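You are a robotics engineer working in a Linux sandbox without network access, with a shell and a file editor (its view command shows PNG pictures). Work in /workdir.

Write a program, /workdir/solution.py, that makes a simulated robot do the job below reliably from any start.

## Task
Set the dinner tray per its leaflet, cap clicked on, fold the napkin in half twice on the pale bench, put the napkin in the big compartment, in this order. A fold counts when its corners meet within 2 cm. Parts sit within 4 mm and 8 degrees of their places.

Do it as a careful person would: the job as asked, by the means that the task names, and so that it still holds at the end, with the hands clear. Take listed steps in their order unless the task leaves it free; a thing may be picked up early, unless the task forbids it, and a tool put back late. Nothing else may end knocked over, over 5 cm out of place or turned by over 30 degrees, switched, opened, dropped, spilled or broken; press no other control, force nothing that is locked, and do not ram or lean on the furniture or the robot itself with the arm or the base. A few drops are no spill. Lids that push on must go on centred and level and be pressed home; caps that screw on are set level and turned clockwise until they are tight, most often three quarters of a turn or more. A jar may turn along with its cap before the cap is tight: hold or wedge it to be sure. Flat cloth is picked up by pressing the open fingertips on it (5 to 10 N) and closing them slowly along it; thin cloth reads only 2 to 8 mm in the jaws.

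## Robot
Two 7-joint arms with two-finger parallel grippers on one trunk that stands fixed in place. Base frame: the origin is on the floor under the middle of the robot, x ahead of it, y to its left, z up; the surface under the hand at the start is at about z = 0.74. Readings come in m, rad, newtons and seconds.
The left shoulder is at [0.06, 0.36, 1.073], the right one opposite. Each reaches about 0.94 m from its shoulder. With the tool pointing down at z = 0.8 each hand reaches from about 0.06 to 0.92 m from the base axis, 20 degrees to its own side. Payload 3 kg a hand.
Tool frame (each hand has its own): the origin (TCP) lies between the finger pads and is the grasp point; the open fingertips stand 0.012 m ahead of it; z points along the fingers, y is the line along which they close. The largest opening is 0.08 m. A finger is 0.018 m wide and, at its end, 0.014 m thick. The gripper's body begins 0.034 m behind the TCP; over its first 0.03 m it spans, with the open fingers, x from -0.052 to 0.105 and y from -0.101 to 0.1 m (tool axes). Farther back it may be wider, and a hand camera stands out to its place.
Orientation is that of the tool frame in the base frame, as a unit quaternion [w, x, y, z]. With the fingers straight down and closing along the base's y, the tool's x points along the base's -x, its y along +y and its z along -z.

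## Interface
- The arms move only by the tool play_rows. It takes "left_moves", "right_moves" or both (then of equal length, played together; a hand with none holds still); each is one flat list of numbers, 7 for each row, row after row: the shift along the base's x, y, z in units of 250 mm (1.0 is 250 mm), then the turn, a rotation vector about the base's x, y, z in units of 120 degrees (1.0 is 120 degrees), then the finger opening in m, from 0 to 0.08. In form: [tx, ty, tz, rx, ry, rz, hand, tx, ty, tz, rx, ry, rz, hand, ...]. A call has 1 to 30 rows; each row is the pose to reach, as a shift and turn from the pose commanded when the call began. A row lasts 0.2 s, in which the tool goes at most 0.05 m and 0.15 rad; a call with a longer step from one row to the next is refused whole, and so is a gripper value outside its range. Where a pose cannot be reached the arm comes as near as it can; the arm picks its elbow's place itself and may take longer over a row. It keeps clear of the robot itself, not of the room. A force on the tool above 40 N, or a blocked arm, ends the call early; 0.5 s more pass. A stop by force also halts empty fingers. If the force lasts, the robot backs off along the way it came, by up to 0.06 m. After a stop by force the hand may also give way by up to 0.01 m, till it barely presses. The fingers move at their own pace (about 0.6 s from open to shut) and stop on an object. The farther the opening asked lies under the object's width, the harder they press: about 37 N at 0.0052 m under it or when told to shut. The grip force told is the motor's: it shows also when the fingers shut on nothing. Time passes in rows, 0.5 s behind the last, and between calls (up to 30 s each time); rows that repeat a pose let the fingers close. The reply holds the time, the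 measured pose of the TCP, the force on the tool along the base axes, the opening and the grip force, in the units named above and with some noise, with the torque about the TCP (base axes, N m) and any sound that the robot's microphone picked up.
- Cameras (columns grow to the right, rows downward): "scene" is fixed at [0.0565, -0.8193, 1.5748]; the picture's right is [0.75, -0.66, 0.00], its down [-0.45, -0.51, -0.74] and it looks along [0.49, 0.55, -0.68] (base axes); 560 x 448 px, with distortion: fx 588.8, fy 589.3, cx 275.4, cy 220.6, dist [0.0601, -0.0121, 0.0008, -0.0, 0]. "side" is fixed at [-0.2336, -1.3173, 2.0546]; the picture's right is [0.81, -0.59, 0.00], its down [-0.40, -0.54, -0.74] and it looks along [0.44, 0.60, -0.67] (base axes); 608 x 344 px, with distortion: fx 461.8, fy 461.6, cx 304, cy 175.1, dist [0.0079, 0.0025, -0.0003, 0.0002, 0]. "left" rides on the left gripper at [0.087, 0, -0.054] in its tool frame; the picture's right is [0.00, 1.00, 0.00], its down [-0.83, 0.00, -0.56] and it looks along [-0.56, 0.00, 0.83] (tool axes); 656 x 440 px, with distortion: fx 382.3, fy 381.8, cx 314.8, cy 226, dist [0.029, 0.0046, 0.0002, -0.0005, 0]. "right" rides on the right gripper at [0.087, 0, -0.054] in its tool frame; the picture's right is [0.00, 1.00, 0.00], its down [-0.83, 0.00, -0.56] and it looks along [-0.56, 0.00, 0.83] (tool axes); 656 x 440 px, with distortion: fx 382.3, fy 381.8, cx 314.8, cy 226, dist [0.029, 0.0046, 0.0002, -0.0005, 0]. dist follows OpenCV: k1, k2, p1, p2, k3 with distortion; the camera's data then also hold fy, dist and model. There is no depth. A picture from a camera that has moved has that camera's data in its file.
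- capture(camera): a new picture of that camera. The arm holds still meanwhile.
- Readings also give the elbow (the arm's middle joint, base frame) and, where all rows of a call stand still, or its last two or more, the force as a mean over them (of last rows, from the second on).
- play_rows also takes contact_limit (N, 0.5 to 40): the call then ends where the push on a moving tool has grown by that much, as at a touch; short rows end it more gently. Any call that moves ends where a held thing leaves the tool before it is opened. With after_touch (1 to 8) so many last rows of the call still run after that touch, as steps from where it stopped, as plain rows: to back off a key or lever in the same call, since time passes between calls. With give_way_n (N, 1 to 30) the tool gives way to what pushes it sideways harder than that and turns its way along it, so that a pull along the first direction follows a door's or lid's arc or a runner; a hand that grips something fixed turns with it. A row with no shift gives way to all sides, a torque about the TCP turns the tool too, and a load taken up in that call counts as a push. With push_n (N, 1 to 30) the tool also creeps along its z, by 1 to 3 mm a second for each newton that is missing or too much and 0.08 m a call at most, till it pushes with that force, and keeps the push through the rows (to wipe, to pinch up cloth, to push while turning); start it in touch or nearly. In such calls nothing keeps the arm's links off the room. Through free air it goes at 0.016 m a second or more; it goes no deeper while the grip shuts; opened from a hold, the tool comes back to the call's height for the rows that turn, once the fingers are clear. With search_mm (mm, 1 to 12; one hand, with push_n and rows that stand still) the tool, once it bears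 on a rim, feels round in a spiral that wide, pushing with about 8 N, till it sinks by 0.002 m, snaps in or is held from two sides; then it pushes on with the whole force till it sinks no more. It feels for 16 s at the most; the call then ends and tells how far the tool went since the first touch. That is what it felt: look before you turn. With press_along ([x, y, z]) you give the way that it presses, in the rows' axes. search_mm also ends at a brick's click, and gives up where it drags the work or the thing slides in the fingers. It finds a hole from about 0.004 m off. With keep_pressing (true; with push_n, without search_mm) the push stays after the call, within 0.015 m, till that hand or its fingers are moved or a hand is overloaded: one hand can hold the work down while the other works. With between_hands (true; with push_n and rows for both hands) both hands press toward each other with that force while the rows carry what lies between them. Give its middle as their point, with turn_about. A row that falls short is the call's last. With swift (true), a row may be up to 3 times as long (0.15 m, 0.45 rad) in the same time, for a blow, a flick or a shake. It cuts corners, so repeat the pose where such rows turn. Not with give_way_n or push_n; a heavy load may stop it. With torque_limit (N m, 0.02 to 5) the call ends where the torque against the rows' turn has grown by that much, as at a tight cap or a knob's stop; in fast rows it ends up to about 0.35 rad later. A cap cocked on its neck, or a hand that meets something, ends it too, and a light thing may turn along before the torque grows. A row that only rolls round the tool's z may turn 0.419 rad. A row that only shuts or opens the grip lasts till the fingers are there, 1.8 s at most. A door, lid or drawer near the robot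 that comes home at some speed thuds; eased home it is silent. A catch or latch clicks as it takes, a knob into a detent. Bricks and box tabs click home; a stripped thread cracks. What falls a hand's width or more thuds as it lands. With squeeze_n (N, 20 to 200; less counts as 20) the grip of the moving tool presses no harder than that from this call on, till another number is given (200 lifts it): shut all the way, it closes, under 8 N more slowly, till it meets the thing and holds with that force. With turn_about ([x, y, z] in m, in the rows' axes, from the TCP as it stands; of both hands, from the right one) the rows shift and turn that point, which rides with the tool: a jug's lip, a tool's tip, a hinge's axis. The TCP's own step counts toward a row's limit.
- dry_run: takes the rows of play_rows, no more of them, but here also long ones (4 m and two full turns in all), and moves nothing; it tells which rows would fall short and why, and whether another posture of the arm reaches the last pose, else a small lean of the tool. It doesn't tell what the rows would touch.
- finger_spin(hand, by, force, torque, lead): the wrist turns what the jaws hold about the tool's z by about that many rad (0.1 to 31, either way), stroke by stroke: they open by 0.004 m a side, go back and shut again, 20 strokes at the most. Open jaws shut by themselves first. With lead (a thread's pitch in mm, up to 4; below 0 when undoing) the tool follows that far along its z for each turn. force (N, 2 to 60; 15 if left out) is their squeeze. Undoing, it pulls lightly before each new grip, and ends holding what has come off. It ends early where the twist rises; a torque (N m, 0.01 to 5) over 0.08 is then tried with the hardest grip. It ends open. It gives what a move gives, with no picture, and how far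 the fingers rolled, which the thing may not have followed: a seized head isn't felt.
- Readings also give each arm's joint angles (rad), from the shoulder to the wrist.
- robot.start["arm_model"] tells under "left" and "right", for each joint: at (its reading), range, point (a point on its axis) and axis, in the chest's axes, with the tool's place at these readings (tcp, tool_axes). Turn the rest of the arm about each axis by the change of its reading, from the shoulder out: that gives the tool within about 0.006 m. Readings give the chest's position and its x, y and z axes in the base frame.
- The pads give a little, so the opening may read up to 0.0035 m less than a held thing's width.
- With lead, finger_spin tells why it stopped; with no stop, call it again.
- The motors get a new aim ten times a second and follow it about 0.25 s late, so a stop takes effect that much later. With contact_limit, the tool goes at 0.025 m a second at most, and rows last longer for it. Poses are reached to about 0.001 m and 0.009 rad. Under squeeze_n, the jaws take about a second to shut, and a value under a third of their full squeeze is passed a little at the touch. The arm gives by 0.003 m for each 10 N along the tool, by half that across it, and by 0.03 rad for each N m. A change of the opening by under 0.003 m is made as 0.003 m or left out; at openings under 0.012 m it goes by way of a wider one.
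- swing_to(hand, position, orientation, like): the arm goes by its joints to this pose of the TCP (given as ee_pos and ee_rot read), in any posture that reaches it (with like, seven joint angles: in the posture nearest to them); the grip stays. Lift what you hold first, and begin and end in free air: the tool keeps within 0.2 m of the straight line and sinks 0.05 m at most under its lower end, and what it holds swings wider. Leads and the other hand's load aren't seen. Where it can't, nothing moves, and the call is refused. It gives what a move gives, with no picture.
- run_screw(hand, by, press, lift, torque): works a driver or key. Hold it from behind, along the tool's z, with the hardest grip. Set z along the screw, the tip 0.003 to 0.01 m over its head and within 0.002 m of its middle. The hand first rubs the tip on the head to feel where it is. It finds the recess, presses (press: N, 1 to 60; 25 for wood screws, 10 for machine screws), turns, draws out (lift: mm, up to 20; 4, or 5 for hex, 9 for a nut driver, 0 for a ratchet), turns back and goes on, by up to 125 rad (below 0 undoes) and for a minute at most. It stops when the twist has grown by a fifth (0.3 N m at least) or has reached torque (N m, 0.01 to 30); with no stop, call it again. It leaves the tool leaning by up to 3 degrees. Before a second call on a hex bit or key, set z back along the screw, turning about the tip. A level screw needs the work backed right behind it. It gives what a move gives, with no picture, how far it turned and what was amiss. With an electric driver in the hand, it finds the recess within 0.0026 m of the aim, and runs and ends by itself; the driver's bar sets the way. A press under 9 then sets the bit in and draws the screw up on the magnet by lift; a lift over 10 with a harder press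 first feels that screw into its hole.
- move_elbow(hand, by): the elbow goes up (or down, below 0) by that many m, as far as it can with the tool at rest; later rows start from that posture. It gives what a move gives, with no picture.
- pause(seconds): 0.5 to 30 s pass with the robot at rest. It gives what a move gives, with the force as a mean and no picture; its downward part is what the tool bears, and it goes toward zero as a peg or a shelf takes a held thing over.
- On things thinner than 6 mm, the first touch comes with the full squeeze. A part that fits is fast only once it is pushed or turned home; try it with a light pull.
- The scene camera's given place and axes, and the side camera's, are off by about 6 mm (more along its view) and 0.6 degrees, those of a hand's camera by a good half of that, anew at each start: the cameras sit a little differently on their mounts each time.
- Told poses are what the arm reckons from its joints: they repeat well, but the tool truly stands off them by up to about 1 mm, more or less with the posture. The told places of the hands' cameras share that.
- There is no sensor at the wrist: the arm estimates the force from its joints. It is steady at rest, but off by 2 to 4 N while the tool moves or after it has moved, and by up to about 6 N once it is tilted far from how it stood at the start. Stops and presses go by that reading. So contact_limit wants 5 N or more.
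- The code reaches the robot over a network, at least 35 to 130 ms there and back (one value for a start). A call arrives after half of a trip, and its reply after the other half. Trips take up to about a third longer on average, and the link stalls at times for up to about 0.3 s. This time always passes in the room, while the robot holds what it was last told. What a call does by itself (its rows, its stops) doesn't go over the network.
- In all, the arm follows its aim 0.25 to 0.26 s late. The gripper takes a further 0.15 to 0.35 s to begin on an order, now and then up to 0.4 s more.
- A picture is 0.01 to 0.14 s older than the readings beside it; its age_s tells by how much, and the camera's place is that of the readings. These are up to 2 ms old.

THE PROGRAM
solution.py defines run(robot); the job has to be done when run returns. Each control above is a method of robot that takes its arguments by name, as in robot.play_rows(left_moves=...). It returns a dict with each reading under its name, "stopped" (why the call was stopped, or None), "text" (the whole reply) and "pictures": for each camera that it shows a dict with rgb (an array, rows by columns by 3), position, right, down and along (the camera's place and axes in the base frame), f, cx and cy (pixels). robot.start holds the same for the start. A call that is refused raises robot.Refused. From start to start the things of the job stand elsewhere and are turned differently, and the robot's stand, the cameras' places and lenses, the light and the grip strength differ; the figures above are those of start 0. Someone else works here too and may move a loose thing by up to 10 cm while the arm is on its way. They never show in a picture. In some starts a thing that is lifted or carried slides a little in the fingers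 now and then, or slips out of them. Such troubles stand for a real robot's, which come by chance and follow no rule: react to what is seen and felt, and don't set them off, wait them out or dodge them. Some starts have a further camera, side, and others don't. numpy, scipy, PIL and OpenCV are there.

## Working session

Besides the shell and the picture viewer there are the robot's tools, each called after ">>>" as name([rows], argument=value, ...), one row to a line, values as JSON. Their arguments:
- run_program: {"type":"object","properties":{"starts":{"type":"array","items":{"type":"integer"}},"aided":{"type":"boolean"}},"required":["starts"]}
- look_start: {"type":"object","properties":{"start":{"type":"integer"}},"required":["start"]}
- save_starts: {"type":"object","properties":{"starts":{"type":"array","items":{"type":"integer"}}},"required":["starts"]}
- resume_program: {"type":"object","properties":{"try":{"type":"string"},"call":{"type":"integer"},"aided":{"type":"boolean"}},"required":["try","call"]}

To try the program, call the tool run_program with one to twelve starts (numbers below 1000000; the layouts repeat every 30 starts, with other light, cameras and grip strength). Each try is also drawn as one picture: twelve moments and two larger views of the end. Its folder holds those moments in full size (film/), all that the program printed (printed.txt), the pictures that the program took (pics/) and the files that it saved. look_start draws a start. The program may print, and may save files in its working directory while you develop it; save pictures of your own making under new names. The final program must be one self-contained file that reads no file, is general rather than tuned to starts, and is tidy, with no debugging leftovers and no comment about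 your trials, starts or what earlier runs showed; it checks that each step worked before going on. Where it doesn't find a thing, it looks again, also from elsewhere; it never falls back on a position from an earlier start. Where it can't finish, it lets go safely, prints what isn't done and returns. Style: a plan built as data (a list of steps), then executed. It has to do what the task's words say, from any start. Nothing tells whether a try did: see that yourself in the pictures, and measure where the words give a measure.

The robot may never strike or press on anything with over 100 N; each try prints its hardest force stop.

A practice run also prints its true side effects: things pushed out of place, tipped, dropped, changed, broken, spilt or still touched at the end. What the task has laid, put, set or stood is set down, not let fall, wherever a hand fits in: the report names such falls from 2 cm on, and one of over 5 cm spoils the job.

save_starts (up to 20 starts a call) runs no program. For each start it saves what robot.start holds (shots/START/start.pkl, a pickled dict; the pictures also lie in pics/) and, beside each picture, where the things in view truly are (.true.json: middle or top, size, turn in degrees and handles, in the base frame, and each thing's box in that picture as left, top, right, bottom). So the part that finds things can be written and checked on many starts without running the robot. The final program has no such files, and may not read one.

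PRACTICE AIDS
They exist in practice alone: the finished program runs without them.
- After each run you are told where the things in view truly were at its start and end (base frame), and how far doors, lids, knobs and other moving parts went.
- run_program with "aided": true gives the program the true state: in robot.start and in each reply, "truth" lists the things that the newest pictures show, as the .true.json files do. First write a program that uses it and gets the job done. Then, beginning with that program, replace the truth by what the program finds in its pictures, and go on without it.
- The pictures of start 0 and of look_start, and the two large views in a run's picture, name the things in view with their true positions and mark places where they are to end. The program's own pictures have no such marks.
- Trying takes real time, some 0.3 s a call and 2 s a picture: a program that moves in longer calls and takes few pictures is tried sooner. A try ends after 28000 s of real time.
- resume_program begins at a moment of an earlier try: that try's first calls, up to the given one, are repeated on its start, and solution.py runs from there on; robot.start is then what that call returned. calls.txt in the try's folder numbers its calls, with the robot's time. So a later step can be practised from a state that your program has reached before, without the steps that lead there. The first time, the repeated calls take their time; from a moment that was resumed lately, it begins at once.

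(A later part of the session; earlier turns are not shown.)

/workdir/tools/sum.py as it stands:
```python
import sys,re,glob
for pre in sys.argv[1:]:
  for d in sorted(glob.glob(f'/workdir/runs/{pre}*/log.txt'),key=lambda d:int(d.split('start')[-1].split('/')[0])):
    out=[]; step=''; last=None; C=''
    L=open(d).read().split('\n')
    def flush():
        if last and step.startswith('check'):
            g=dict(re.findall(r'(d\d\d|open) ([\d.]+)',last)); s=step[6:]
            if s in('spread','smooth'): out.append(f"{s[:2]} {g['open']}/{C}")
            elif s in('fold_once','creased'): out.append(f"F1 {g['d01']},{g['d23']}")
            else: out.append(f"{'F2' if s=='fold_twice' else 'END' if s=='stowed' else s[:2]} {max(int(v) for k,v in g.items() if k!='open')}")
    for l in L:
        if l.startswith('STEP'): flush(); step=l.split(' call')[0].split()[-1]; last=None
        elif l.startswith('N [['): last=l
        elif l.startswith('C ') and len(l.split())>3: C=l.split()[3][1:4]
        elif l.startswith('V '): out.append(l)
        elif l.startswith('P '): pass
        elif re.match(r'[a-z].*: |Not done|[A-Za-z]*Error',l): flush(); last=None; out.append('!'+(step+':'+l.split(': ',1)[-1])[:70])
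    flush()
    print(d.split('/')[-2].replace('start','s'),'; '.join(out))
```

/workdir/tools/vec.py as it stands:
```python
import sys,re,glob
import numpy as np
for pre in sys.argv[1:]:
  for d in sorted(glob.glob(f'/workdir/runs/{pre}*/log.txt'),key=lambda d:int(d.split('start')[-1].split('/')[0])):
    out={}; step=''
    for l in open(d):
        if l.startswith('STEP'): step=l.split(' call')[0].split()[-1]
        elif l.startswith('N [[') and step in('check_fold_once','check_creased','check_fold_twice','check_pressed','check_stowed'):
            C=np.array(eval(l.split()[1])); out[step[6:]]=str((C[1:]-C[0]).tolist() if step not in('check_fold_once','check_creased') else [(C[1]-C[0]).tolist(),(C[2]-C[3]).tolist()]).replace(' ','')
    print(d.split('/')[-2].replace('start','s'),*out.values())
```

>>> run_program(starts=[32,33,34,35,36,37,38,39,41,42,44,50], aided=true)

```text
start 32: the program ran to its end; ended at 345 s after 143 calls; force stops 0; side effects: none; picture: runs/109_start32/film.png
truly, at the start (base frame, m): tea cup middle [0.449, 0.182, 0.78], turned -95.0 degrees; dipping dish middle [0.442, 0.1, 0.757], turned -95.0 degrees; vinegar flask middle [0.435, 0.024, 0.779], turned -95.0 degrees; tea cup lid middle [0.523, 0.135, 0.758], turned -95.0 degrees; walnut chopstick middle [0.353, 0.11, 0.759], turned -95.0 degrees; walnut chopstick middle [0.387, 0.107, 0.759], turned -95.0 degrees; flask cap middle [0.515, 0.045, 0.754], turned -95.0 degrees; napkin middle [0.672, 0.265, 0.757], its own corners [[0.613, 0.327, 0.741], [0.594, 0.187, 0.741], [0.751, 0.199, 0.741], [0.734, 0.344, 0.741]], 25% lying open; pale bench top [0.696, -0.25, 0.74], turned -90.0 degrees; big compartment top [0.576, -0.525, 0.745], turned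 -90.0 degrees; dinner tray leaflet middle [0.768, -0.142, 0.873], turned -82.0 degrees; grey prep tray middle [0.445, 0.102, 0.748], turned -95.0 degrees; dinner tray middle [0.521, -0.525, 0.748], turned -90.0 degrees; bamboo peg middle [0.509, 0.525, 0.791], turned -90.0 degrees; bamboo peg middle [0.465, 0.525, 0.791], turned -90.0 degrees; bamboo peg middle [0.553, 0.525, 0.791], turned -90.0 degrees
truly, at the end (base frame, m): tea cup middle [0.449, 0.182, 0.78], turned -95.0 degrees; dipping dish middle [0.442, 0.1, 0.757], turned -95.0 degrees; vinegar flask middle [0.435, 0.025, 0.779], turned -94.0 degrees; tea cup lid middle [0.523, 0.135, 0.758], turned -95.0 degrees; walnut chopstick middle [0.353, 0.11, 0.759], turned -95.0 degrees; walnut chopstick middle [0.387, 0.107, 0.759], turned -95.0 degrees; flask cap middle [0.515, 0.045, 0.754], turned -95.0 degrees; napkin middle [0.572, -0.539, 0.75], its own corners [[0.495, -0.464, 0.746], [0.501, -0.472, 0.746], [0.495, -0.464, 0.755], [0.485, -0.466, 0.756]], 27% lying open; pale bench top [0.696, -0.25, 0.74], turned -90.0 degrees; big compartment top [0.576, -0.525, 0.745], turned -90.0 degrees; dinner tray middle [0.521, -0.525, 0.748], turned -90.0 degrees; bamboo peg middle [0.465, 0.525, 0.791], turned -90.0 degrees; bamboo peg middle [0.509, 0.525, 0.791], turned -90.0 degrees; bamboo peg middle [0.465, 0.57, 0.791], turned -90.0 degrees; bamboo peg middle [0.553, 0.525, 0.791], turned -90.0 degrees; bamboo peg middle [0.509, 0.57, 0.791], turned -90.0 degrees

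start 33: the program ran to its end; ended at 300 s after 127 calls; force stops 0; side effects: none; picture: runs/109_start33/film.png
truly, at the start (base frame, m): tea cup middle [0.434, 0.193, 0.78], turned -90.0 degrees; dipping dish middle [0.434, 0.111, 0.757], turned -90.0 degrees; vinegar flask middle [0.433, 0.035, 0.779], turned -90.0 degrees; tea cup lid middle [0.512, 0.152, 0.758], turned -90.0 degrees; walnut chopstick middle [0.345, 0.113, 0.759], turned -90.0 degrees; walnut chopstick middle [0.379, 0.113, 0.759], turned -90.0 degrees; flask cap middle [0.511, 0.062, 0.754], turned -90.0 degrees; napkin middle [0.672, 0.265, 0.757], its own corners [[0.613, 0.327, 0.741], [0.594, 0.187, 0.741], [0.751, 0.199, 0.741], [0.734, 0.344, 0.741]], 25% lying open; pale bench top [0.696, -0.25, 0.74], turned -90.0 degrees; big compartment top [0.576, -0.525, 0.745], turned -90.0 degrees; dinner tray leaflet middle [0.826, -0.26, 0.873], turned -95.0 degrees; bamboo peg middle [0.553, 0.525, 0.791], turned -90.0 degrees; bamboo peg middle [0.597, 0.525, 0.791], turned -90.0 degrees; bamboo peg middle [0.509, 0.525, 0.791], turned -90.0 degrees; bamboo peg middle [0.465, 0.525, 0.791], turned -90.0 degrees; grey prep tray middle [0.437, 0.113, 0.748], turned -90.0 degrees
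truly, at the end (base frame, m): tea cup middle [0.434, 0.193, 0.78], turned -90.0 degrees; dipping dish middle [0.434, 0.111, 0.757], turned -90.0 degrees; vinegar flask middle [0.433, 0.035, 0.779], turned -90.0 degrees; tea cup lid middle [0.512, 0.152, 0.758], turned -90.0 degrees; walnut chopstick middle [0.345, 0.113, 0.759], turned -90.0 degrees; walnut chopstick middle [0.379, 0.113, 0.759], turned -90.0 degrees; flask cap middle [0.511, 0.062, 0.754], turned -90.0 degrees; napkin middle [0.585, -0.524, 0.75], its own corners [[0.539, -0.43, 0.746], [0.539, -0.439, 0.745], [0.542, -0.424, 0.748], [0.534, -0.421, 0.75]], 28% lying open; pale bench top [0.696, -0.25, 0.74], turned -90.0 degrees; big compartment top [0.576, -0.525, 0.745], turned -90.0 degrees; dinner tray middle [0.521, -0.525, 0.748], turned -90.0 degrees; bamboo peg middle [0.465, 0.525, 0.791], turned -90.0 degrees; bamboo peg middle [0.509, 0.525, 0.791], turned -90.0 degrees; bamboo peg middle [0.465, 0.57, 0.791], turned -90.0 degrees; bamboo peg middle [0.553, 0.525, 0.791], turned -90.0 degrees; bamboo peg middle [0.509, 0.57, 0.791], turned -90.0 degrees

start 34: the program ran to its end; ended at 312 s after 127 calls; force stops 0; side effects: none; picture: runs/109_start34/film.png
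truly, at the start (base frame, m): tea cup middle [0.45, 0.17, 0.78], turned -92.0 degrees; dipping dish middle [0.447, 0.088, 0.757], turned -92.0 degrees; vinegar flask middle [0.444, 0.012, 0.779], turned -92.0 degrees; tea cup lid middle [0.526, 0.127, 0.758], turned -92.0 degrees; walnut chopstick middle [0.358, 0.093, 0.759], turned -92.0 degrees; walnut chopstick middle [0.392, 0.092, 0.759], turned -92.0 degrees; flask cap middle [0.523, 0.037, 0.754], turned -92.0 degrees; napkin middle [0.672, 0.265, 0.757], its own corners [[0.613, 0.327, 0.741], [0.594, 0.187, 0.741], [0.751, 0.199, 0.741], [0.734, 0.344, 0.741]], 25% lying open; pale bench top [0.696, -0.25, 0.74], turned -90.0 degrees; big compartment top [0.576, -0.525, 0.745], turned -90.0 degrees; grey prep tray middle [0.45, 0.09, 0.748], turned -92.0 degrees; bamboo peg middle [0.465, 0.525, 0.791], turned -90.0 degrees; bamboo peg middle [0.509, 0.525, 0.791], turned -90.0 degrees; bamboo peg middle [0.553, 0.525, 0.791], turned -90.0 degrees; dinner tray leaflet middle [0.847, -0.306, 0.873], turned -97.0 degrees; bamboo peg middle [0.597, 0.525, 0.791], turned -90.0 degrees
truly, at the end (base frame, m): tea cup middle [0.45, 0.17, 0.78], turned -92.0 degrees; dipping dish middle [0.447, 0.088, 0.757], turned -92.0 degrees; vinegar flask middle [0.444, 0.012, 0.779], turned -92.0 degrees; tea cup lid middle [0.526, 0.127, 0.758], turned -92.0 degrees; walnut chopstick middle [0.358, 0.093, 0.759], turned -92.0 degrees; walnut chopstick middle [0.392, 0.092, 0.759], turned -92.0 degrees; flask cap middle [0.523, 0.037, 0.754], turned -92.0 degrees; napkin middle [0.58, -0.529, 0.75], its own corners [[0.524, -0.44, 0.747], [0.528, -0.448, 0.746], [0.519, -0.438, 0.753], [0.51, -0.437, 0.753]],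 28% lying open; pale bench top [0.696, -0.25, 0.74], turned -90.0 degrees; big compartment top [0.576, -0.525, 0.745], turned -90.0 degrees; dinner tray middle [0.521, -0.525, 0.748], turned -90.0 degrees; bamboo peg middle [0.465, 0.525, 0.791], turned -90.0 degrees; bamboo peg middle [0.509, 0.525, 0.791], turned -90.0 degrees; bamboo peg middle [0.465, 0.57, 0.791], turned -90.0 degrees; dinner tray leaflet middle [0.847, -0.306, 0.873], turned -97.0 degrees; bamboo peg middle [0.553, 0.525, 0.791], turned -90.0 degrees

start 35: the program ran to its end; ended at 314 s after 131 calls; force stops 1, the hardest at 40 N; side effects: none; picture: runs/109_start35/film.png
truly, at the start (base frame, m): tea cup middle [0.445, 0.169, 0.78], turned -91.0 degrees; dipping dish middle [0.443, 0.087, 0.757], turned -91.0 degrees; vinegar flask middle [0.442, 0.011, 0.779], turned -91.0 degrees; tea cup lid middle [0.522, 0.128, 0.758], turned -91.0 degrees; walnut chopstick middle [0.355, 0.09, 0.759], turned -91.0 degrees; walnut chopstick middle [0.389, 0.09, 0.759], turned -91.0 degrees; flask cap middle [0.521, 0.038, 0.754], turned -91.0 degrees; napkin middle [0.672, 0.265, 0.757], its own corners [[0.613, 0.327, 0.741], [0.594, 0.187, 0.741], [0.751, 0.199, 0.741], [0.734, 0.344, 0.741]], 25% lying open; pale bench top [0.696, -0.25, 0.74], turned -90.0 degrees; big compartment top [0.576, -0.525, 0.745], turned -90.0 degrees; dinner tray leaflet middle [0.857, -0.282, 0.873], turned -105.0 degrees; grey prep tray middle [0.447, 0.089, 0.748], turned -91.0 degrees; bamboo peg middle [0.465, 0.525, 0.791], turned -90.0 degrees; bamboo peg middle [0.509, 0.525, 0.791], turned -90.0 degrees; bamboo peg middle [0.553, 0.525, 0.791], turned -90.0 degrees; bamboo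 peg middle [0.597, 0.525, 0.791], turned -90.0 degrees
truly, at the end (base frame, m): tea cup middle [0.445, 0.169, 0.78], turned -91.0 degrees; dipping dish middle [0.443, 0.087, 0.757], turned -91.0 degrees; vinegar flask middle [0.442, 0.011, 0.779], turned -92.0 degrees; tea cup lid middle [0.522, 0.128, 0.758], turned -91.0 degrees; walnut chopstick middle [0.355, 0.09, 0.759], turned -91.0 degrees; walnut chopstick middle [0.389, 0.09, 0.759], turned -91.0 degrees; flask cap middle [0.521, 0.038, 0.754], turned -91.0 degrees; napkin middle [0.577, -0.533, 0.75], its own corners [[0.503, -0.455, 0.747], [0.509, -0.461, 0.746], [0.508, -0.45, 0.75], [0.501, -0.451, 0.751]], 28% lying open; pale bench top [0.696, -0.25, 0.74], turned -90.0 degrees; big compartment top [0.576, -0.525, 0.745], turned -90.0 degrees; dinner tray middle [0.521, -0.525, 0.748], turned -90.0 degrees; bamboo peg middle [0.509, 0.525, 0.791], turned -90.0 degrees; bamboo peg middle [0.553, 0.525, 0.791], turned -90.0 degrees; bamboo peg middle [0.553, 0.57, 0.791], turned -90.0 degrees; bamboo peg middle [0.597, 0.525, 0.791], turned -90.0 degrees; dinner tray leaflet middle [0.857, -0.282, 0.873], turned -105.0 degrees

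start 36: the program ran to its end; ended at 313 s after 127 calls; force stops 0; side effects: none; picture: runs/109_start36/film.png
truly, at the start (base frame, m): tea cup middle [0.442, 0.18, 0.78], turned -86.0 degrees; dipping dish middle [0.449, 0.098, 0.757], turned -86.0 degrees; vinegar flask middle [0.455, 0.022, 0.779], turned -86.0 degrees; tea cup lid middle [0.523, 0.146, 0.758], turned -86.0 degrees; walnut chopstick middle [0.36, 0.093, 0.759], turned -86.0 degrees; walnut chopstick middle [0.394, 0.096, 0.759], turned -86.0 degrees; flask cap middle [0.53, 0.056, 0.754], turned -86.0 degrees; napkin middle [0.672, 0.264, 0.757], its own corners [[0.613, 0.327, 0.741], [0.594, 0.187, 0.741], [0.751, 0.198, 0.741], [0.734, 0.344, 0.741]], 25% lying open; pale bench top [0.696, -0.25, 0.74], turned -90.0 degrees; big compartment top [0.576, -0.525, 0.745], turned -90.0 degrees; grey prep tray middle [0.452, 0.1, 0.748], turned -86.0 degrees; dinner tray leaflet middle [0.823, -0.161, 0.873], turned -88.0 degrees; dinner tray middle [0.521, -0.525, 0.748], turned -90.0 degrees; bamboo peg middle [0.509, 0.525, 0.791], turned -90.0 degrees; bamboo peg middle [0.465, 0.525, 0.791], turned -90.0 degrees; bamboo peg middle [0.553, 0.525, 0.791], turned -90.0 degrees
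truly, at the end (base frame, m): tea cup middle [0.442, 0.18, 0.78], turned -86.0 degrees; dipping dish middle [0.449, 0.098, 0.757], turned -86.0 degrees; vinegar flask middle [0.455, 0.022, 0.779], turned -86.0 degrees; tea cup lid middle [0.523, 0.146, 0.758], turned -86.0 degrees; walnut chopstick middle [0.36, 0.093, 0.759], turned -86.0 degrees; walnut chopstick middle [0.394, 0.096, 0.759], turned -86.0 degrees; flask cap middle [0.53, 0.056, 0.754], turned -86.0 degrees; napkin middle [0.583, -0.524, 0.753], its own corners [[0.547, -0.413, 0.746], [0.55, -0.421, 0.747], [0.488, -0.482, 0.76], [0.485, -0.474, 0.756]], 27% lying open; pale bench top [0.696, -0.25, 0.74], turned -90.0 degrees; big compartment top [0.576, -0.525, 0.745], turned -90.0 degrees; dinner tray middle [0.521, -0.525, 0.748], turned -90.0 degrees; bamboo peg middle [0.465, 0.525, 0.791], turned -90.0 degrees; bamboo peg middle [0.509, 0.525, 0.791], turned -90.0 degrees; bamboo peg middle [0.465, 0.57, 0.791], turned -90.0 degrees; bamboo peg middle [0.553, 0.525, 0.791], turned -90.0 degrees; bamboo peg middle [0.509, 0.57, 0.791], turned -90.0 degrees

start 37: the program ran to its end; ended at 310 s after 129 calls; force stops 0; side effects: none; picture: runs/109_start37/film.png
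truly, at the start (base frame, m): tea cup middle [0.453, 0.169, 0.78], turned -91.0 degrees; dipping dish middle [0.451, 0.087, 0.757], turned -91.0 degrees; vinegar flask middle [0.449, 0.011, 0.779], turned -91.0 degrees; tea cup lid middle [0.53, 0.127, 0.758], turned -91.0 degrees; walnut chopstick middle [0.362, 0.091, 0.759], turned -91.0 degrees; walnut chopstick middle [0.396, 0.09, 0.759], turned -91.0 degrees; flask cap middle [0.528, 0.037, 0.754], turned -91.0 degrees; napkin middle [0.672, 0.265, 0.757], its own corners [[0.613, 0.327, 0.741], [0.594, 0.187, 0.741], [0.751, 0.199, 0.741], [0.734, 0.344, 0.741]], 25% lying open; pale bench top [0.696, -0.25, 0.74], turned -90.0 degrees; big compartment top [0.576, -0.525, 0.745], turned -90.0 degrees; grey prep tray middle [0.454, 0.089, 0.748], turned -91.0 degrees; dinner tray leaflet middle [0.846, -0.253, 0.873], turned -84.0 degrees; bamboo peg middle [0.553, 0.525, 0.791], turned -90.0 degrees; bamboo peg middle [0.509, 0.525, 0.791], turned -90.0 degrees; bamboo peg middle [0.597, 0.525, 0.791], turned -90.0 degrees; bamboo peg middle [0.465, 0.525, 0.791], turned -90.0 degrees
truly, at the end (base frame, m): tea cup middle [0.453, 0.169, 0.78], turned -91.0 degrees; dipping dish middle [0.451, 0.087, 0.757], turned -91.0 degrees; vinegar flask middle [0.449, 0.011, 0.779], turned -91.0 degrees; tea cup lid middle [0.53, 0.127, 0.758], turned -91.0 degrees; walnut chopstick middle [0.362, 0.091, 0.759], turned -91.0 degrees; walnut chopstick middle [0.396, 0.09, 0.759], turned -91.0 degrees; flask cap middle [0.528, 0.037, 0.754], turned -91.0 degrees; napkin middle [0.57, -0.533, 0.753], its own corners [[0.495, -0.46, 0.747], [0.499, -0.467, 0.746], [0.487, -0.465, 0.754], [0.476, -0.467, 0.746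]], 25% lying open; pale bench top [0.696, -0.25, 0.74], turned -90.0 degrees; big compartment top [0.576, -0.525, 0.745], turned -90.0 degrees; dinner tray middle [0.521, -0.525, 0.748], turned -90.0 degrees; bamboo peg middle [0.465, 0.525, 0.791], turned -90.0 degrees; bamboo peg middle [0.509, 0.525, 0.791], turned -90.0 degrees; bamboo peg middle [0.465, 0.57, 0.791], turned -90.0 degrees; bamboo peg middle [0.553, 0.525, 0.791], turned -90.0 degrees; bamboo peg middle [0.509, 0.57, 0.791], turned -90.0 degrees

start 38: the program ran to its end; ended at 298 s after 131 calls; force stops 0; side effects: none; picture: runs/109_start38/film.png
truly, at the start (base frame, m): tea cup middle [0.448, 0.187, 0.78], turned -91.0 degrees; dipping dish middle [0.447, 0.105, 0.757], turned -91.0 degrees; vinegar flask middle [0.447, 0.029, 0.779], turned -91.0 degrees; tea cup lid middle [0.526, 0.146, 0.758], turned -91.0 degrees; walnut chopstick middle [0.358, 0.108, 0.759], turned -91.0 degrees; walnut chopstick middle [0.392, 0.108, 0.759], turned -91.0 degrees; flask cap middle [0.525, 0.056, 0.754], turned -91.0 degrees; napkin middle [0.672, 0.265, 0.757], its own corners [[0.613, 0.327, 0.741], [0.594, 0.187, 0.741], [0.751, 0.199, 0.741], [0.734, 0.344, 0.741]], 25% lying open; pale bench top [0.696, -0.25, 0.74], turned -90.0 degrees; big compartment top [0.576, -0.525, 0.745], turned -90.0 degrees; grey prep tray middle [0.45, 0.107, 0.748], turned -91.0 degrees; dinner tray leaflet middle [0.857, -0.216, 0.873], turned -100.0 degrees; bamboo peg middle [0.597, 0.525, 0.791], turned -90.0 degrees; bamboo peg middle [0.553, 0.525, 0.791], turned -90.0 degrees; bamboo peg middle [0.509, 0.525, 0.791], turned -90.0 degrees; chopstick cup middle [0.686, 0.548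, 0.79], turned -90.0 degrees
truly, at the end (base frame, m): tea cup middle [0.448, 0.187, 0.78], turned -91.0 degrees; dipping dish middle [0.447, 0.105, 0.757], turned -91.0 degrees; vinegar flask middle [0.447, 0.029, 0.779], turned -91.0 degrees; tea cup lid middle [0.526, 0.146, 0.758], turned -91.0 degrees; walnut chopstick middle [0.358, 0.108, 0.759], turned -91.0 degrees; walnut chopstick middle [0.392, 0.108, 0.759], turned -91.0 degrees; flask cap middle [0.525, 0.056, 0.754], turned -91.0 degrees; napkin middle [0.581, -0.53, 0.749], its own corners [[0.52, -0.437, 0.751], [0.524, -0.444, 0.746], [0.527, -0.439, 0.755], [0.518, -0.438, 0.753]], 27% lying open; pale bench top [0.696, -0.25, 0.74], turned -90.0 degrees; big compartment top [0.576, -0.525, 0.745], turned -90.0 degrees; dinner tray middle [0.521, -0.525, 0.748], turned -90.0 degrees; bamboo peg middle [0.465, 0.525, 0.791], turned -90.0 degrees; bamboo peg middle [0.509, 0.525, 0.791], turned -90.0 degrees; bamboo peg middle [0.465, 0.57, 0.791], turned -90.0 degrees; bamboo peg middle [0.553, 0.525, 0.791], turned -90.0 degrees; bamboo peg middle [0.509, 0.57, 0.791], turned -90.0 degrees

start 39: the program ran to its end; ended at 328 s after 137 calls; force stops 0; side effects: none; picture: runs/109_start39/film.png
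truly, at the start (base frame, m): tea cup middle [0.429, 0.186, 0.78], turned -89.0 degrees; dipping dish middle [0.43, 0.104, 0.757], turned -89.0 degrees; vinegar flask middle [0.431, 0.028, 0.779], turned -89.0 degrees; tea cup lid middle [0.507, 0.147, 0.758], turned -89.0 degrees; walnut chopstick middle [0.341, 0.105, 0.759], turned -89.0 degrees; walnut chopstick middle [0.375, 0.105, 0.759], turned -89.0 degrees; flask cap middle [0.508, 0.057, 0.754], turned -89.0 degrees; napkin middle [0.672, 0.265, 0.757], its own corners [[0.613, 0.327, 0.741], [0.594, 0.187, 0.741], [0.751, 0.199, 0.741], [0.734, 0.344, 0.741]], 25% lying open; pale bench top [0.696, -0.25, 0.74], turned -90.0 degrees; big compartment top [0.576, -0.525, 0.745], turned -90.0 degrees; grey prep tray middle [0.433, 0.106, 0.748], turned -89.0 degrees; bamboo peg middle [0.553, 0.525, 0.791], turned -90.0 degrees; bamboo peg middle [0.597, 0.525, 0.791], turned -90.0 degrees; bamboo peg middle [0.509, 0.525, 0.791], turned -90.0 degrees; bamboo peg middle [0.465, 0.525, 0.791], turned -90.0 degrees; dinner tray leaflet middle [0.87, -0.243, 0.873], turned -84.0 degrees
truly, at the end (base frame, m): tea cup middle [0.429, 0.186, 0.78], turned -89.0 degrees; dipping dish middle [0.43, 0.104, 0.757], turned -89.0 degrees; vinegar flask middle [0.43, 0.028, 0.779], turned -90.0 degrees; tea cup lid middle [0.507, 0.147, 0.758], turned -89.0 degrees; walnut chopstick middle [0.341, 0.105, 0.759], turned -89.0 degrees; walnut chopstick middle [0.375, 0.105, 0.759], turned -89.0 degrees; flask cap middle [0.508, 0.057, 0.754], turned -89.0 degrees; napkin middle [0.534, -0.133, 0.743], its own corners [[0.482, -0.046, 0.742], [0.488, -0.053, 0.741], [0.433, -0.069, 0.744], [0.427, -0.067, 0.745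]], 32% lying open; pale bench top [0.696, -0.25, 0.74], turned -90.0 degrees; big compartment top [0.576, -0.525, 0.745], turned -90.0 degrees; bamboo peg middle [0.465, 0.525, 0.791], turned -90.0 degrees; bamboo peg middle [0.509, 0.525, 0.791], turned -90.0 degrees; dinner tray leaflet middle [0.87, -0.243, 0.873], turned -84.0 degrees; bamboo peg middle [0.465, 0.57, 0.791], turned -90.0 degrees; bamboo peg middle [0.553, 0.525, 0.791], turned -90.0 degrees; bamboo peg middle [0.509, 0.57, 0.791], turned -90.0 degrees

start 41: the program ran to its end; ended at 317 s after 137 calls; force stops 1, the hardest at 40 N; side effects: none; picture: runs/109_start41/film.png
truly, at the start (base frame, m): tea cup middle [0.459, 0.198, 0.78], turned -90.0 degrees; dipping dish middle [0.46, 0.116, 0.757], turned -90.0 degrees; vinegar flask middle [0.46, 0.04, 0.779], turned -90.0 degrees; tea cup lid middle [0.537, 0.158, 0.758], turned -90.0 degrees; walnut chopstick middle [0.371, 0.117, 0.759], turned -90.0 degrees; walnut chopstick middle [0.405, 0.117, 0.759], turned -90.0 degrees; flask cap middle [0.538, 0.068, 0.754], turned -90.0 degrees; napkin middle [0.672, 0.264, 0.757], its own corners [[0.613, 0.327, 0.741], [0.594, 0.187, 0.741], [0.751, 0.198, 0.741], [0.734, 0.344, 0.741]], 25% lying open; pale bench top [0.696, -0.25, 0.74], turned -90.0 degrees; big compartment top [0.576, -0.525, 0.745], turned -90.0 degrees; bamboo peg middle [0.597, 0.525, 0.791], turned -90.0 degrees; bamboo peg middle [0.553, 0.525, 0.791], turned -90.0 degrees; bamboo peg middle [0.509, 0.525, 0.791], turned -90.0 degrees; bamboo peg middle [0.465, 0.525, 0.791], turned -90.0 degrees; bamboo peg middle [0.597, 0.57, 0.791], turned -90.0 degrees; bamboo peg middle [0.553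, 0.57, 0.791], turned -90.0 degrees
truly, at the end (base frame, m): tea cup middle [0.459, 0.198, 0.78], turned -90.0 degrees; dipping dish middle [0.46, 0.116, 0.757], turned -90.0 degrees; vinegar flask middle [0.46, 0.04, 0.779], turned -90.0 degrees; tea cup lid middle [0.537, 0.158, 0.758], turned -90.0 degrees; walnut chopstick middle [0.371, 0.117, 0.759], turned -90.0 degrees; walnut chopstick middle [0.405, 0.117, 0.759], turned -90.0 degrees; flask cap middle [0.538, 0.068, 0.754], turned -90.0 degrees; napkin middle [0.578, -0.531, 0.75], its own corners [[0.511, -0.448, 0.747], [0.516, -0.455, 0.746], [0.508, -0.446, 0.753], [0.499, -0.448, 0.754]], 28% lying open; pale bench top [0.696, -0.25, 0.74], turned -90.0 degrees; big compartment top [0.576, -0.525, 0.745], turned -90.0 degrees; dinner tray middle [0.521, -0.525, 0.748], turned -90.0 degrees; bamboo peg middle [0.465, 0.525, 0.791], turned -90.0 degrees; bamboo peg middle [0.509, 0.525, 0.791], turned -90.0 degrees; bamboo peg middle [0.465, 0.57, 0.791], turned -90.0 degrees; bamboo peg middle [0.553, 0.525, 0.791], turned -90.0 degrees; bamboo peg middle [0.509, 0.57, 0.791], turned -90.0 degrees

start 42: the program ran to its end; ended at 325 s after 135 calls; force stops 0; side effects: none; picture: runs/109_start42/film.png
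truly, at the start (base frame, m): tea cup middle [0.441, 0.177, 0.78], turned -93.0 degrees; dipping dish middle [0.438, 0.095, 0.757], turned -93.0 degrees; vinegar flask middle [0.434, 0.019, 0.779], turned -93.0 degrees; tea cup lid middle [0.517, 0.133, 0.758], turned -93.0 degrees; walnut chopstick middle [0.349, 0.101, 0.759], turned -93.0 degrees; walnut chopstick middle [0.383, 0.099, 0.759], turned -93.0 degrees; flask cap middle [0.513, 0.043, 0.754], turned -93.0 degrees; napkin middle [0.672, 0.264, 0.757], its own corners [[0.613, 0.327, 0.741], [0.594, 0.187, 0.741], [0.751, 0.198, 0.741], [0.734, 0.344, 0.741]], 25% lying open; pale bench top [0.696, -0.25, 0.74], turned -90.0 degrees; big compartment top [0.576, -0.525, 0.745], turned -90.0 degrees; dinner tray leaflet middle [0.748, -0.129, 0.873], turned -89.0 degrees; dinner tray middle [0.521, -0.525, 0.748], turned -90.0 degrees; grey prep tray middle [0.441, 0.097, 0.748], turned -93.0 degrees; bamboo peg middle [0.597, 0.525, 0.791], turned -90.0 degrees; bamboo peg middle [0.553, 0.525, 0.791], turned -90.0 degrees; bamboo peg middle [0.509, 0.525, 0.791], turned -90.0 degrees
truly, at the end (base frame, m): tea cup middle [0.441, 0.177, 0.78], turned -93.0 degrees; dipping dish middle [0.438, 0.095, 0.757], turned -93.0 degrees; vinegar flask middle [0.392, 0.03, 0.777], turned -97.0 degrees; tea cup lid middle [0.517, 0.133, 0.758], turned -93.0 degrees; walnut chopstick middle [0.349, 0.101, 0.759], turned -93.0 degrees; walnut chopstick middle [0.382, 0.1, 0.759], turned -96.0 degrees; flask cap middle [0.513, 0.043, 0.754], turned -93.0 degrees; napkin middle [0.585, -0.527, 0.751], its own corners [[0.493, -0.461, 0.747], [0.5, -0.47, 0.746], [0.568, -0.457, 0.75], [0.57, -0.458, 0.75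]], 22% lying open; pale bench top [0.696, -0.25, 0.74], turned -90.0 degrees; big compartment top [0.576, -0.525, 0.745], turned -90.0 degrees; dinner tray middle [0.521, -0.525, 0.748], turned -90.0 degrees; bamboo peg middle [0.465, 0.525, 0.791], turned -90.0 degrees; bamboo peg middle [0.509, 0.525, 0.791], turned -90.0 degrees; bamboo peg middle [0.465, 0.57, 0.791], turned -90.0 degrees; bamboo peg middle [0.553, 0.525, 0.791], turned -90.0 degrees; bamboo peg middle [0.509, 0.57, 0.791], turned -90.0 degrees

start 44: the program ran to its end; ended at 310 s after 135 calls; force stops 0; side effects: none; picture: runs/109_start44/film.png
truly, at the start (base frame, m): tea cup middle [0.455, 0.172, 0.78], turned -91.0 degrees; dipping dish middle [0.453, 0.09, 0.757], turned -91.0 degrees; vinegar flask middle [0.451, 0.014, 0.779], turned -91.0 degrees; tea cup lid middle [0.532, 0.13, 0.758], turned -91.0 degrees; walnut chopstick middle [0.364, 0.095, 0.759], turned -91.0 degrees; walnut chopstick middle [0.398, 0.094, 0.759], turned -91.0 degrees; flask cap middle [0.53, 0.041, 0.754], turned -91.0 degrees; napkin middle [0.672, 0.264, 0.757], its own corners [[0.613, 0.327, 0.741], [0.594, 0.187, 0.741], [0.751, 0.198, 0.741], [0.734, 0.344, 0.741]], 25% lying open; pale bench top [0.696, -0.25, 0.74], turned -90.0 degrees; big compartment top [0.576, -0.525, 0.745], turned -90.0 degrees; bamboo peg middle [0.509, 0.525, 0.791], turned -90.0 degrees; bamboo peg middle [0.553, 0.525, 0.791], turned -90.0 degrees; bamboo peg middle [0.465, 0.525, 0.791], turned -90.0 degrees; grey prep tray middle [0.456, 0.092, 0.748], turned -91.0 degrees; bamboo peg middle [0.597, 0.525, 0.791], turned -90.0 degrees; dinner tray leaflet middle [0.82, -0.354, 0.873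], turned -93.0 degrees
truly, at the end (base frame, m): tea cup middle [0.455, 0.172, 0.78], turned -91.0 degrees; dipping dish middle [0.453, 0.09, 0.757], turned -91.0 degrees; vinegar flask middle [0.451, 0.014, 0.779], turned -91.0 degrees; tea cup lid middle [0.532, 0.13, 0.758], turned -91.0 degrees; walnut chopstick middle [0.364, 0.095, 0.759], turned -91.0 degrees; walnut chopstick middle [0.398, 0.094, 0.759], turned -91.0 degrees; flask cap middle [0.53, 0.041, 0.754], turned -91.0 degrees; napkin middle [0.58, -0.525, 0.749], its own corners [[0.522, -0.427, 0.752], [0.531, -0.432, 0.749], [0.521, -0.442, 0.757], [0.518, -0.44, 0.758]], 27% lying open; pale bench top [0.696, -0.25, 0.74], turned -90.0 degrees; big compartment top [0.576, -0.525, 0.745], turned -90.0 degrees; dinner tray middle [0.521, -0.525, 0.748], turned -90.0 degrees; dinner tray leaflet middle [0.82, -0.354, 0.873], turned -93.0 degrees; bamboo peg middle [0.465, 0.525, 0.791], turned -90.0 degrees; bamboo peg middle [0.509, 0.525, 0.791], turned -90.0 degrees; bamboo peg middle [0.465, 0.57, 0.791], turned -90.0 degrees; bamboo peg middle [0.553, 0.525, 0.791], turned -90.0 degrees

start 50: the program ran to its end; ended at 308 s after 136 calls; force stops 0; side effects: none; picture: runs/109_start50/film.png
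truly, at the start (base frame, m): tea cup middle [0.495, 0.222, 0.78], turned -86.0 degrees; dipping dish middle [0.5, 0.14, 0.757], turned -86.0 degrees; vinegar flask middle [0.505, 0.064, 0.779], turned -86.0 degrees; tea cup lid middle [0.576, 0.187, 0.758], turned -86.0 degrees; walnut chopstick middle [0.411, 0.137, 0.759], turned -86.0 degrees; walnut chopstick middle [0.445, 0.139, 0.759], turned -86.0 degrees; flask cap middle [0.581, 0.097, 0.754], turned -86.0 degrees; napkin middle [0.722, 0.315, 0.757], its own corners [[0.663, 0.377, 0.741], [0.644, 0.237, 0.741], [0.801, 0.249, 0.741], [0.784, 0.394, 0.741]], 25% lying open; pale bench top [0.746, -0.2, 0.74], turned -90.0 degrees; big compartment top [0.626, -0.475, 0.745], turned -90.0 degrees; grey prep tray middle [0.503, 0.142, 0.748], turned -86.0 degrees; dinner tray leaflet middle [0.927, -0.195, 0.873], turned -108.0 degrees; bamboo peg middle [0.515, 0.575, 0.791], turned -90.0 degrees; bamboo peg middle [0.559, 0.575, 0.791], turned -90.0 degrees; bamboo peg middle [0.603, 0.575, 0.791], turned -90.0 degrees; bamboo peg middle [0.647, 0.575, 0.791], turned -90.0 degrees
truly, at the end (base frame, m): tea cup middle [0.495, 0.222, 0.78], turned -86.0 degrees; dipping dish middle [0.5, 0.14, 0.757], turned -86.0 degrees; vinegar flask middle [0.505, 0.064, 0.779], turned -86.0 degrees; tea cup lid middle [0.576, 0.187, 0.758], turned -86.0 degrees; walnut chopstick middle [0.411, 0.137, 0.759], turned -86.0 degrees; walnut chopstick middle [0.445, 0.139, 0.759], turned -86.0 degrees; flask cap middle [0.581, 0.097, 0.754], turned -86.0 degrees; napkin middle [0.625, -0.49, 0.752], its own corners [[0.547, -0.415, 0.751], [0.552, -0.421, 0.747], [0.545, -0.419, 0.757], [0.543, -0.42, 0.757]],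 25% lying open; pale bench top [0.746, -0.2, 0.74], turned -90.0 degrees; big compartment top [0.626, -0.475, 0.745], turned -90.0 degrees; dinner tray middle [0.571, -0.475, 0.748], turned -90.0 degrees; bamboo peg middle [0.515, 0.575, 0.791], turned -90.0 degrees; bamboo peg middle [0.559, 0.575, 0.791], turned -90.0 degrees; bamboo peg middle [0.515, 0.62, 0.791], turned -90.0 degrees; bamboo peg middle [0.603, 0.575, 0.791], turned -90.0 degrees; bamboo peg middle [0.559, 0.62, 0.791], turned -90.0 degrees
```

```bash
cd /workdir; python3 tools/sum.py 109; python3 tools/vec.py 109; python3 tools/hem.py 109; python3 tools/land.py 109
```

```text
109_s32 sp 0.95/.89; sm 0.98/.94; F1 15,10; F1 13,9; !fold_twice:the left arm fell short; F2 313; F2 32; pr 24; END 20
109_s33 sp 0.94/.88; sm 0.99/.94; F1 12,7; !crease:the left arm fell short; F1 12,7; F2 23; pr 22; END 19
109_s34 sp 0.93/.88; sm 1.0/.94; F1 10,7; !crease:the left arm fell short; F1 10,7; F2 21; pr 22; END 22
109_s35 sp 0.75/.70; sm 0.81/.76; F1 14,11; !crease:the left arm fell short; F1 14,11; F2 18; pr 19; END 14
109_s36 sp 0.94/.88; sm 0.98/.94; F1 11,6; !crease:the left arm fell short; F1 11,6; F2 36; pr 49; END 92
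109_s37 sp 0.94/.88; sm 0.99/.94; F1 11,7; !crease:the left arm fell short; F1 11,7; F2 22; pr 23; END 23
109_s38 sp 0.94/.89; sm 0.99/.94; F1 14,9; !crease:the left arm fell short; F1 14,9; F2 25; pr 15; END 11
109_s39 sp 0.95/.90; sm 1.0/.94; F1 10,7; !crease:the left arm fell short; F1 10,7; F2 24; pr 63; pr 63; !check_pressed:press the fold flat; put the napkin in the big compartme
109_s41 sp 0.94/.89; sm 1.0/.94; F1 11,7; !crease:the left arm fell short; F1 11,7; F2 29; !press_hem:stopped in row 25 (left hand): the force on the tool passed ; pr 21; END 20
109_s42 sp 0.9/.84; sm 0.99/.91; F1 14,10; F1 13,11; F2 72; pr 72; END 77
109_s44 sp 0.95/.90; sm 1.0/.94; F1 15,7; !crease:the left arm fell short; F1 15,7; F2 23; pr 15; END 18
109_s50 sp 0.94/.88; sm 0.99/.93; F1 12,7; !crease:the left arm fell short; F1 12,7; F2 24; pr 20; END 13
109_s32 [[3,-13,6],[5,-9,-1]] [[2,-12,5],[5,-8,-1]] [[8,-11,0],[26,5,17],[-5,-1,17]] [[8,-11,-1],[-2,0,9],[-12,0,6]] [[6,-8,0],[0,0,9],[-10,-2,10]]
109_s33 [[3,-12,1],[3,-6,-1]] [[3,-12,1],[3,-6,-1]] [[3,-11,0],[3,5,14],[-5,8,10]] [[4,-11,-1],[-1,8,2],[-7,8,3]] [[0,-9,-1],[3,6,2],[-5,9,4]]
109_s34 [[6,-8,-2],[4,-6,-1]] [[6,-8,-2],[4,-6,-1]] [[5,-8,-1],[-1,-2,12],[-9,-1,13]] [[5,-8,-1],[-7,-1,5],[-15,-1,5]] [[4,-8,-1],[-5,2,6],[-14,3,6]]
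109_s35 [[11,-9,0],[9,-6,-2]] [[11,-9,0],[9,-6,-2]] [[5,-13,0],[15,-2,8],[6,-1,14]] [[5,-14,0],[9,4,4],[0,3,5]] [[6,-6,-1],[5,5,3],[-2,4,4]]
109_s36 [[3,-11,1],[2,-6,-1]] [[3,-11,1],[2,-6,-1]] [[2,-11,0],[21,-26,14],[10,-25,19]] [[3,-11,0],[-36,-30,14],[-41,-25,6]] [[3,-8,1],[-59,-69,14],[-62,-61,10]]
109_s37 [[6,-9,-1],[3,-6,-1]] [[6,-9,-1],[3,-6,-1]] [[1,-10,0],[-6,-7,9],[-20,-3,3]] [[1,-11,-1],[-11,-6,6],[-21,-3,-1]] [[4,-7,-1],[-8,-5,7],[-19,-7,-1]]
109_s38 [[5,-10,-8],[4,-8,-1]] [[5,-10,-8],[4,-8,-1]] [[2,-10,-8],[14,-4,13],[6,2,11]] [[5,-11,-4],[6,-1,6],[1,3,1]] [[4,-7,-5],[7,-2,4],[-2,-1,2]]
109_s39 [[5,-9,-1],[4,-6,-1]] [[5,-9,-1],[4,-6,-1]] [[4,-8,-1],[16,-15,9],[11,-10,15]] [[6,-7,-1],[-49,-23,2],[-55,-21,3]]
109_s41 [[8,-8,-2],[4,-6,-1]] [[8,-8,-2],[4,-6,-1]] [[6,-9,-3],[22,1,6],[-5,0,16]] [[6,-9,-1],[-1,2,6],[-11,1,6]] [[5,-7,-1],[-3,2,6],[-12,0,7]]
109_s42 [[5,-12,4],[6,-8,0]] [[3,-12,5],[7,-8,0]] [[7,-9,0],[72,6,4],[71,9,4]] [[8,-8,0],[69,8,4],[72,5,4]] [[7,-9,-1],[75,4,3],[77,3,3]]
109_s44 [[13,-7,-3],[2,-7,0]] [[13,-7,-3],[2,-7,0]] [[10,-8,-3],[13,-8,17],[7,-1,14]] [[10,-7,-2],[3,-4,6],[1,1,7]] [[9,-5,-3],[-1,-15,5],[-4,-13,6]]
109_s50 [[2,-10,-7],[4,-6,-1]] [[2,-10,-7],[4,-6,-1]] [[0,-9,-8],[3,2,11],[-1,5,11]] [[3,-11,-3],[-1,3,6],[-4,5,6]] [[5,-6,-4],[-2,-4,6],[-4,-5,6]]
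 32 x 492 free-hand -77.0 y 35.0 c2,c3 from tips [[2, 7, -2], [2, 14, -1]] op [3.6 4.1] moved [-30 -14] F2 [[26, 5, 17], [-5, -1, 17]]
 33 x 549 free-hand -77.0 y 43.0 c2,c3 from tips [[1, 10, -6], [1, 17, -2]] op [5.7 9.9] moved [-3  0] F2 [[3, 5, 14], [-5, 8, 10]]
 34 x 546 free-hand -79.0 y 42.0 c2,c3 from tips [[0, 11, -4], [1, 16, -1]] op [ 3.6 11.9] moved [-1  0] F2 [[-1, -2, 12], [-9, -1, 13]]
 35 x 546 free-hand -74.0 y 47.0 c2,c3 from tips [[0, 6, 3], [1, 10, 3]] op [2.8 3. ] moved [-1  0] F2 [[15, -2, 8], [6, -1, 14]]
 36 x 546 free-hand -57.0 y 58.0 c2,c3 from tips [[0, 0, -2], [0, 11, -1]] op [ 4.2 10.6] moved [-2  1] F2 [[21, -26, 14], [10, -25, 19]]
 37 x 548 free-hand -76.0 y 47.0 c2,c3 from tips [[1, 11, -6], [4, 11, 16]] op [ 3.9 12.2] moved [5 9] F2 [[-6, -7, 9], [-20, -3, 3]]
 38 x 544 free-hand -76.0 y 36.0 c2,c3 from tips [[1, 6, -5], [7, 15, 8]] op [6.1 8.6] moved [ 0 -1] F2 [[14, -4, 13], [6, 2, 11]]
 39 x 545 free-hand -61.0 y 55.0 c2,c3 from tips [[0, 0, 0], [0, 11, -3]] op [ 3.2 10.8] moved [-1 -1] F2 [[16, -15, 9], [11, -10, 15]]
 41 x 548 free-hand -80.0 y 35.0 c2,c3 from tips [[0, 8, -3], [1, 14, -1]] op [3.2 8.3] moved [0 0] F2 [[22, 1, 6], [-5, 0, 16]]
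 42 x 476 free-hand -75.0 y 42.0 c2,c3 from tips [[0, 8, -3], [1, 15, -3]] op [3.4 8.8] moved [-51 -20] F2 [[72, 6, 4], [71, 9, 4]]
 44 x 545 free-hand -76.0 y 37.0 c2,c3 from tips [[1, 9, -5], [1, 16, -2]] op [5.3 6.7] moved [0 0] F2 [[13, -8, 17], [7, -1, 14]]
 50 x 593 free-hand -75.0 y 30.0 c2,c3 from tips [[1, 10, -5], [1, 16, -2]] op [3.4 2. ] moved [-1 -1] F2 [[3, 2, 11], [-1, 5, 11]]
109_s32 cor3err [4 1] free err [1 3] z 741 swerve 18 c3-tips 14 rel-c0 [ 59 -17] F2 c3-rel [-94  2] c2-rel [-63  8] pr c3-rel [-100  1] c2-rel [-90  1] c0 moved [-29 -16]
109_s33 cor3err [ 3 -2] free err [ 0 -4] z 741 swerve 19 c3-tips 17 rel-c0 [ 56 -19] F2 c3-rel [-64 27] c2-rel [-56 24] pr c3-rel [-66 23] c2-rel [-60 23] c0 moved [-3 -4]
109_s34 cor3err [ 2 -2] free err [-1 -2] z 744 swerve 24 c3-tips 16 rel-c0 [ 55 -21] F2 c3-rel [-65 20] c2-rel [-57 19] pr c3-rel [-72 17] c2-rel [-64 17] c0 moved [-2 -3]
109_s35 cor3err [ 9 -2] free err [-2 1] z 741 swerve 28 c3-tips 10 rel-c0 [ 57 -18] F2 c3-rel [-52 17] c2-rel [-43 16] pr c3-rel [-60 17] c2-rel [-51 18] c0 moved [-3 -4]
109_s36 cor3err [ 0 -2] free err [ -4 -13] z 741 swerve 38 c3-tips 11 rel-c0 [ 53 -35] F2 c3-rel [-45 11] c2-rel [-34 10] pr c3-rel [-95  8] c2-rel [-90  3] c0 moved [-1 -2]
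109_s37 cor3err [ 3 -2] free err [ 3 -4] z 742 swerve 28 c3-tips 11 rel-c0 [ 60 -26] F2 c3-rel [-75 32] c2-rel [-61 28] pr c3-rel [-76 31] c2-rel [-66 28] c0 moved [5 8]
109_s38 cor3err [2 1] free err [-5 0] z 748 swerve 20 c3-tips 15 rel-c0 [ 52 -19] F2 c3-rel [-46 20] c2-rel [-38 14] pr c3-rel [-52 19] c2-rel [-48 15] c0 moved [-1 -3]
109_s39 cor3err [ 1 -1] free err [-4 -2] z 743 swerve 36 c3-tips 11 rel-c0 [ 54 -27] F2 c3-rel [-44 16] c2-rel [-39 11] pr c3-rel [-109  -1] c2-rel [-103  -3] c0 moved [ 0 -7]
109_s41 cor3err [3 0] free err [ 0 -3] z 745 swerve 20 c3-tips 14 rel-c0 [ 57 -18] F2 c3-rel [-62 18] c2-rel [-35 19] pr c3-rel [-73 17] c2-rel [-63 18] c0 moved [-5 -2]
109_s42 cor3err [ 4 -2] free err [ 2 -2] z 741 swerve 25 c3-tips 15 rel-c0 [ 59 -22] F2 c3-rel [-39 11] c2-rel [-38  8] pr c3-rel [-39  1] c2-rel [-42  4] c0 moved [-52 -26]
109_s44 cor3err [ 1 -1] free err [-4 -4] z 747 swerve 19 c3-tips 16 rel-c0 [ 52 -20] F2 c3-rel [-45 19] c2-rel [-39 12] pr c3-rel [-53 18] c2-rel [-51 13] c0 moved [-2 -3]
109_s50 cor3err [ 1 -2] free err [-10 -2] z 749 swerve 14 c3-tips 16 rel-c0 [ 48 -15] F2 c3-rel [-50 19] c2-rel [-46 16] pr c3-rel [-57 19] c2-rel [-54 17] c0 moved [-5 -1]
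```

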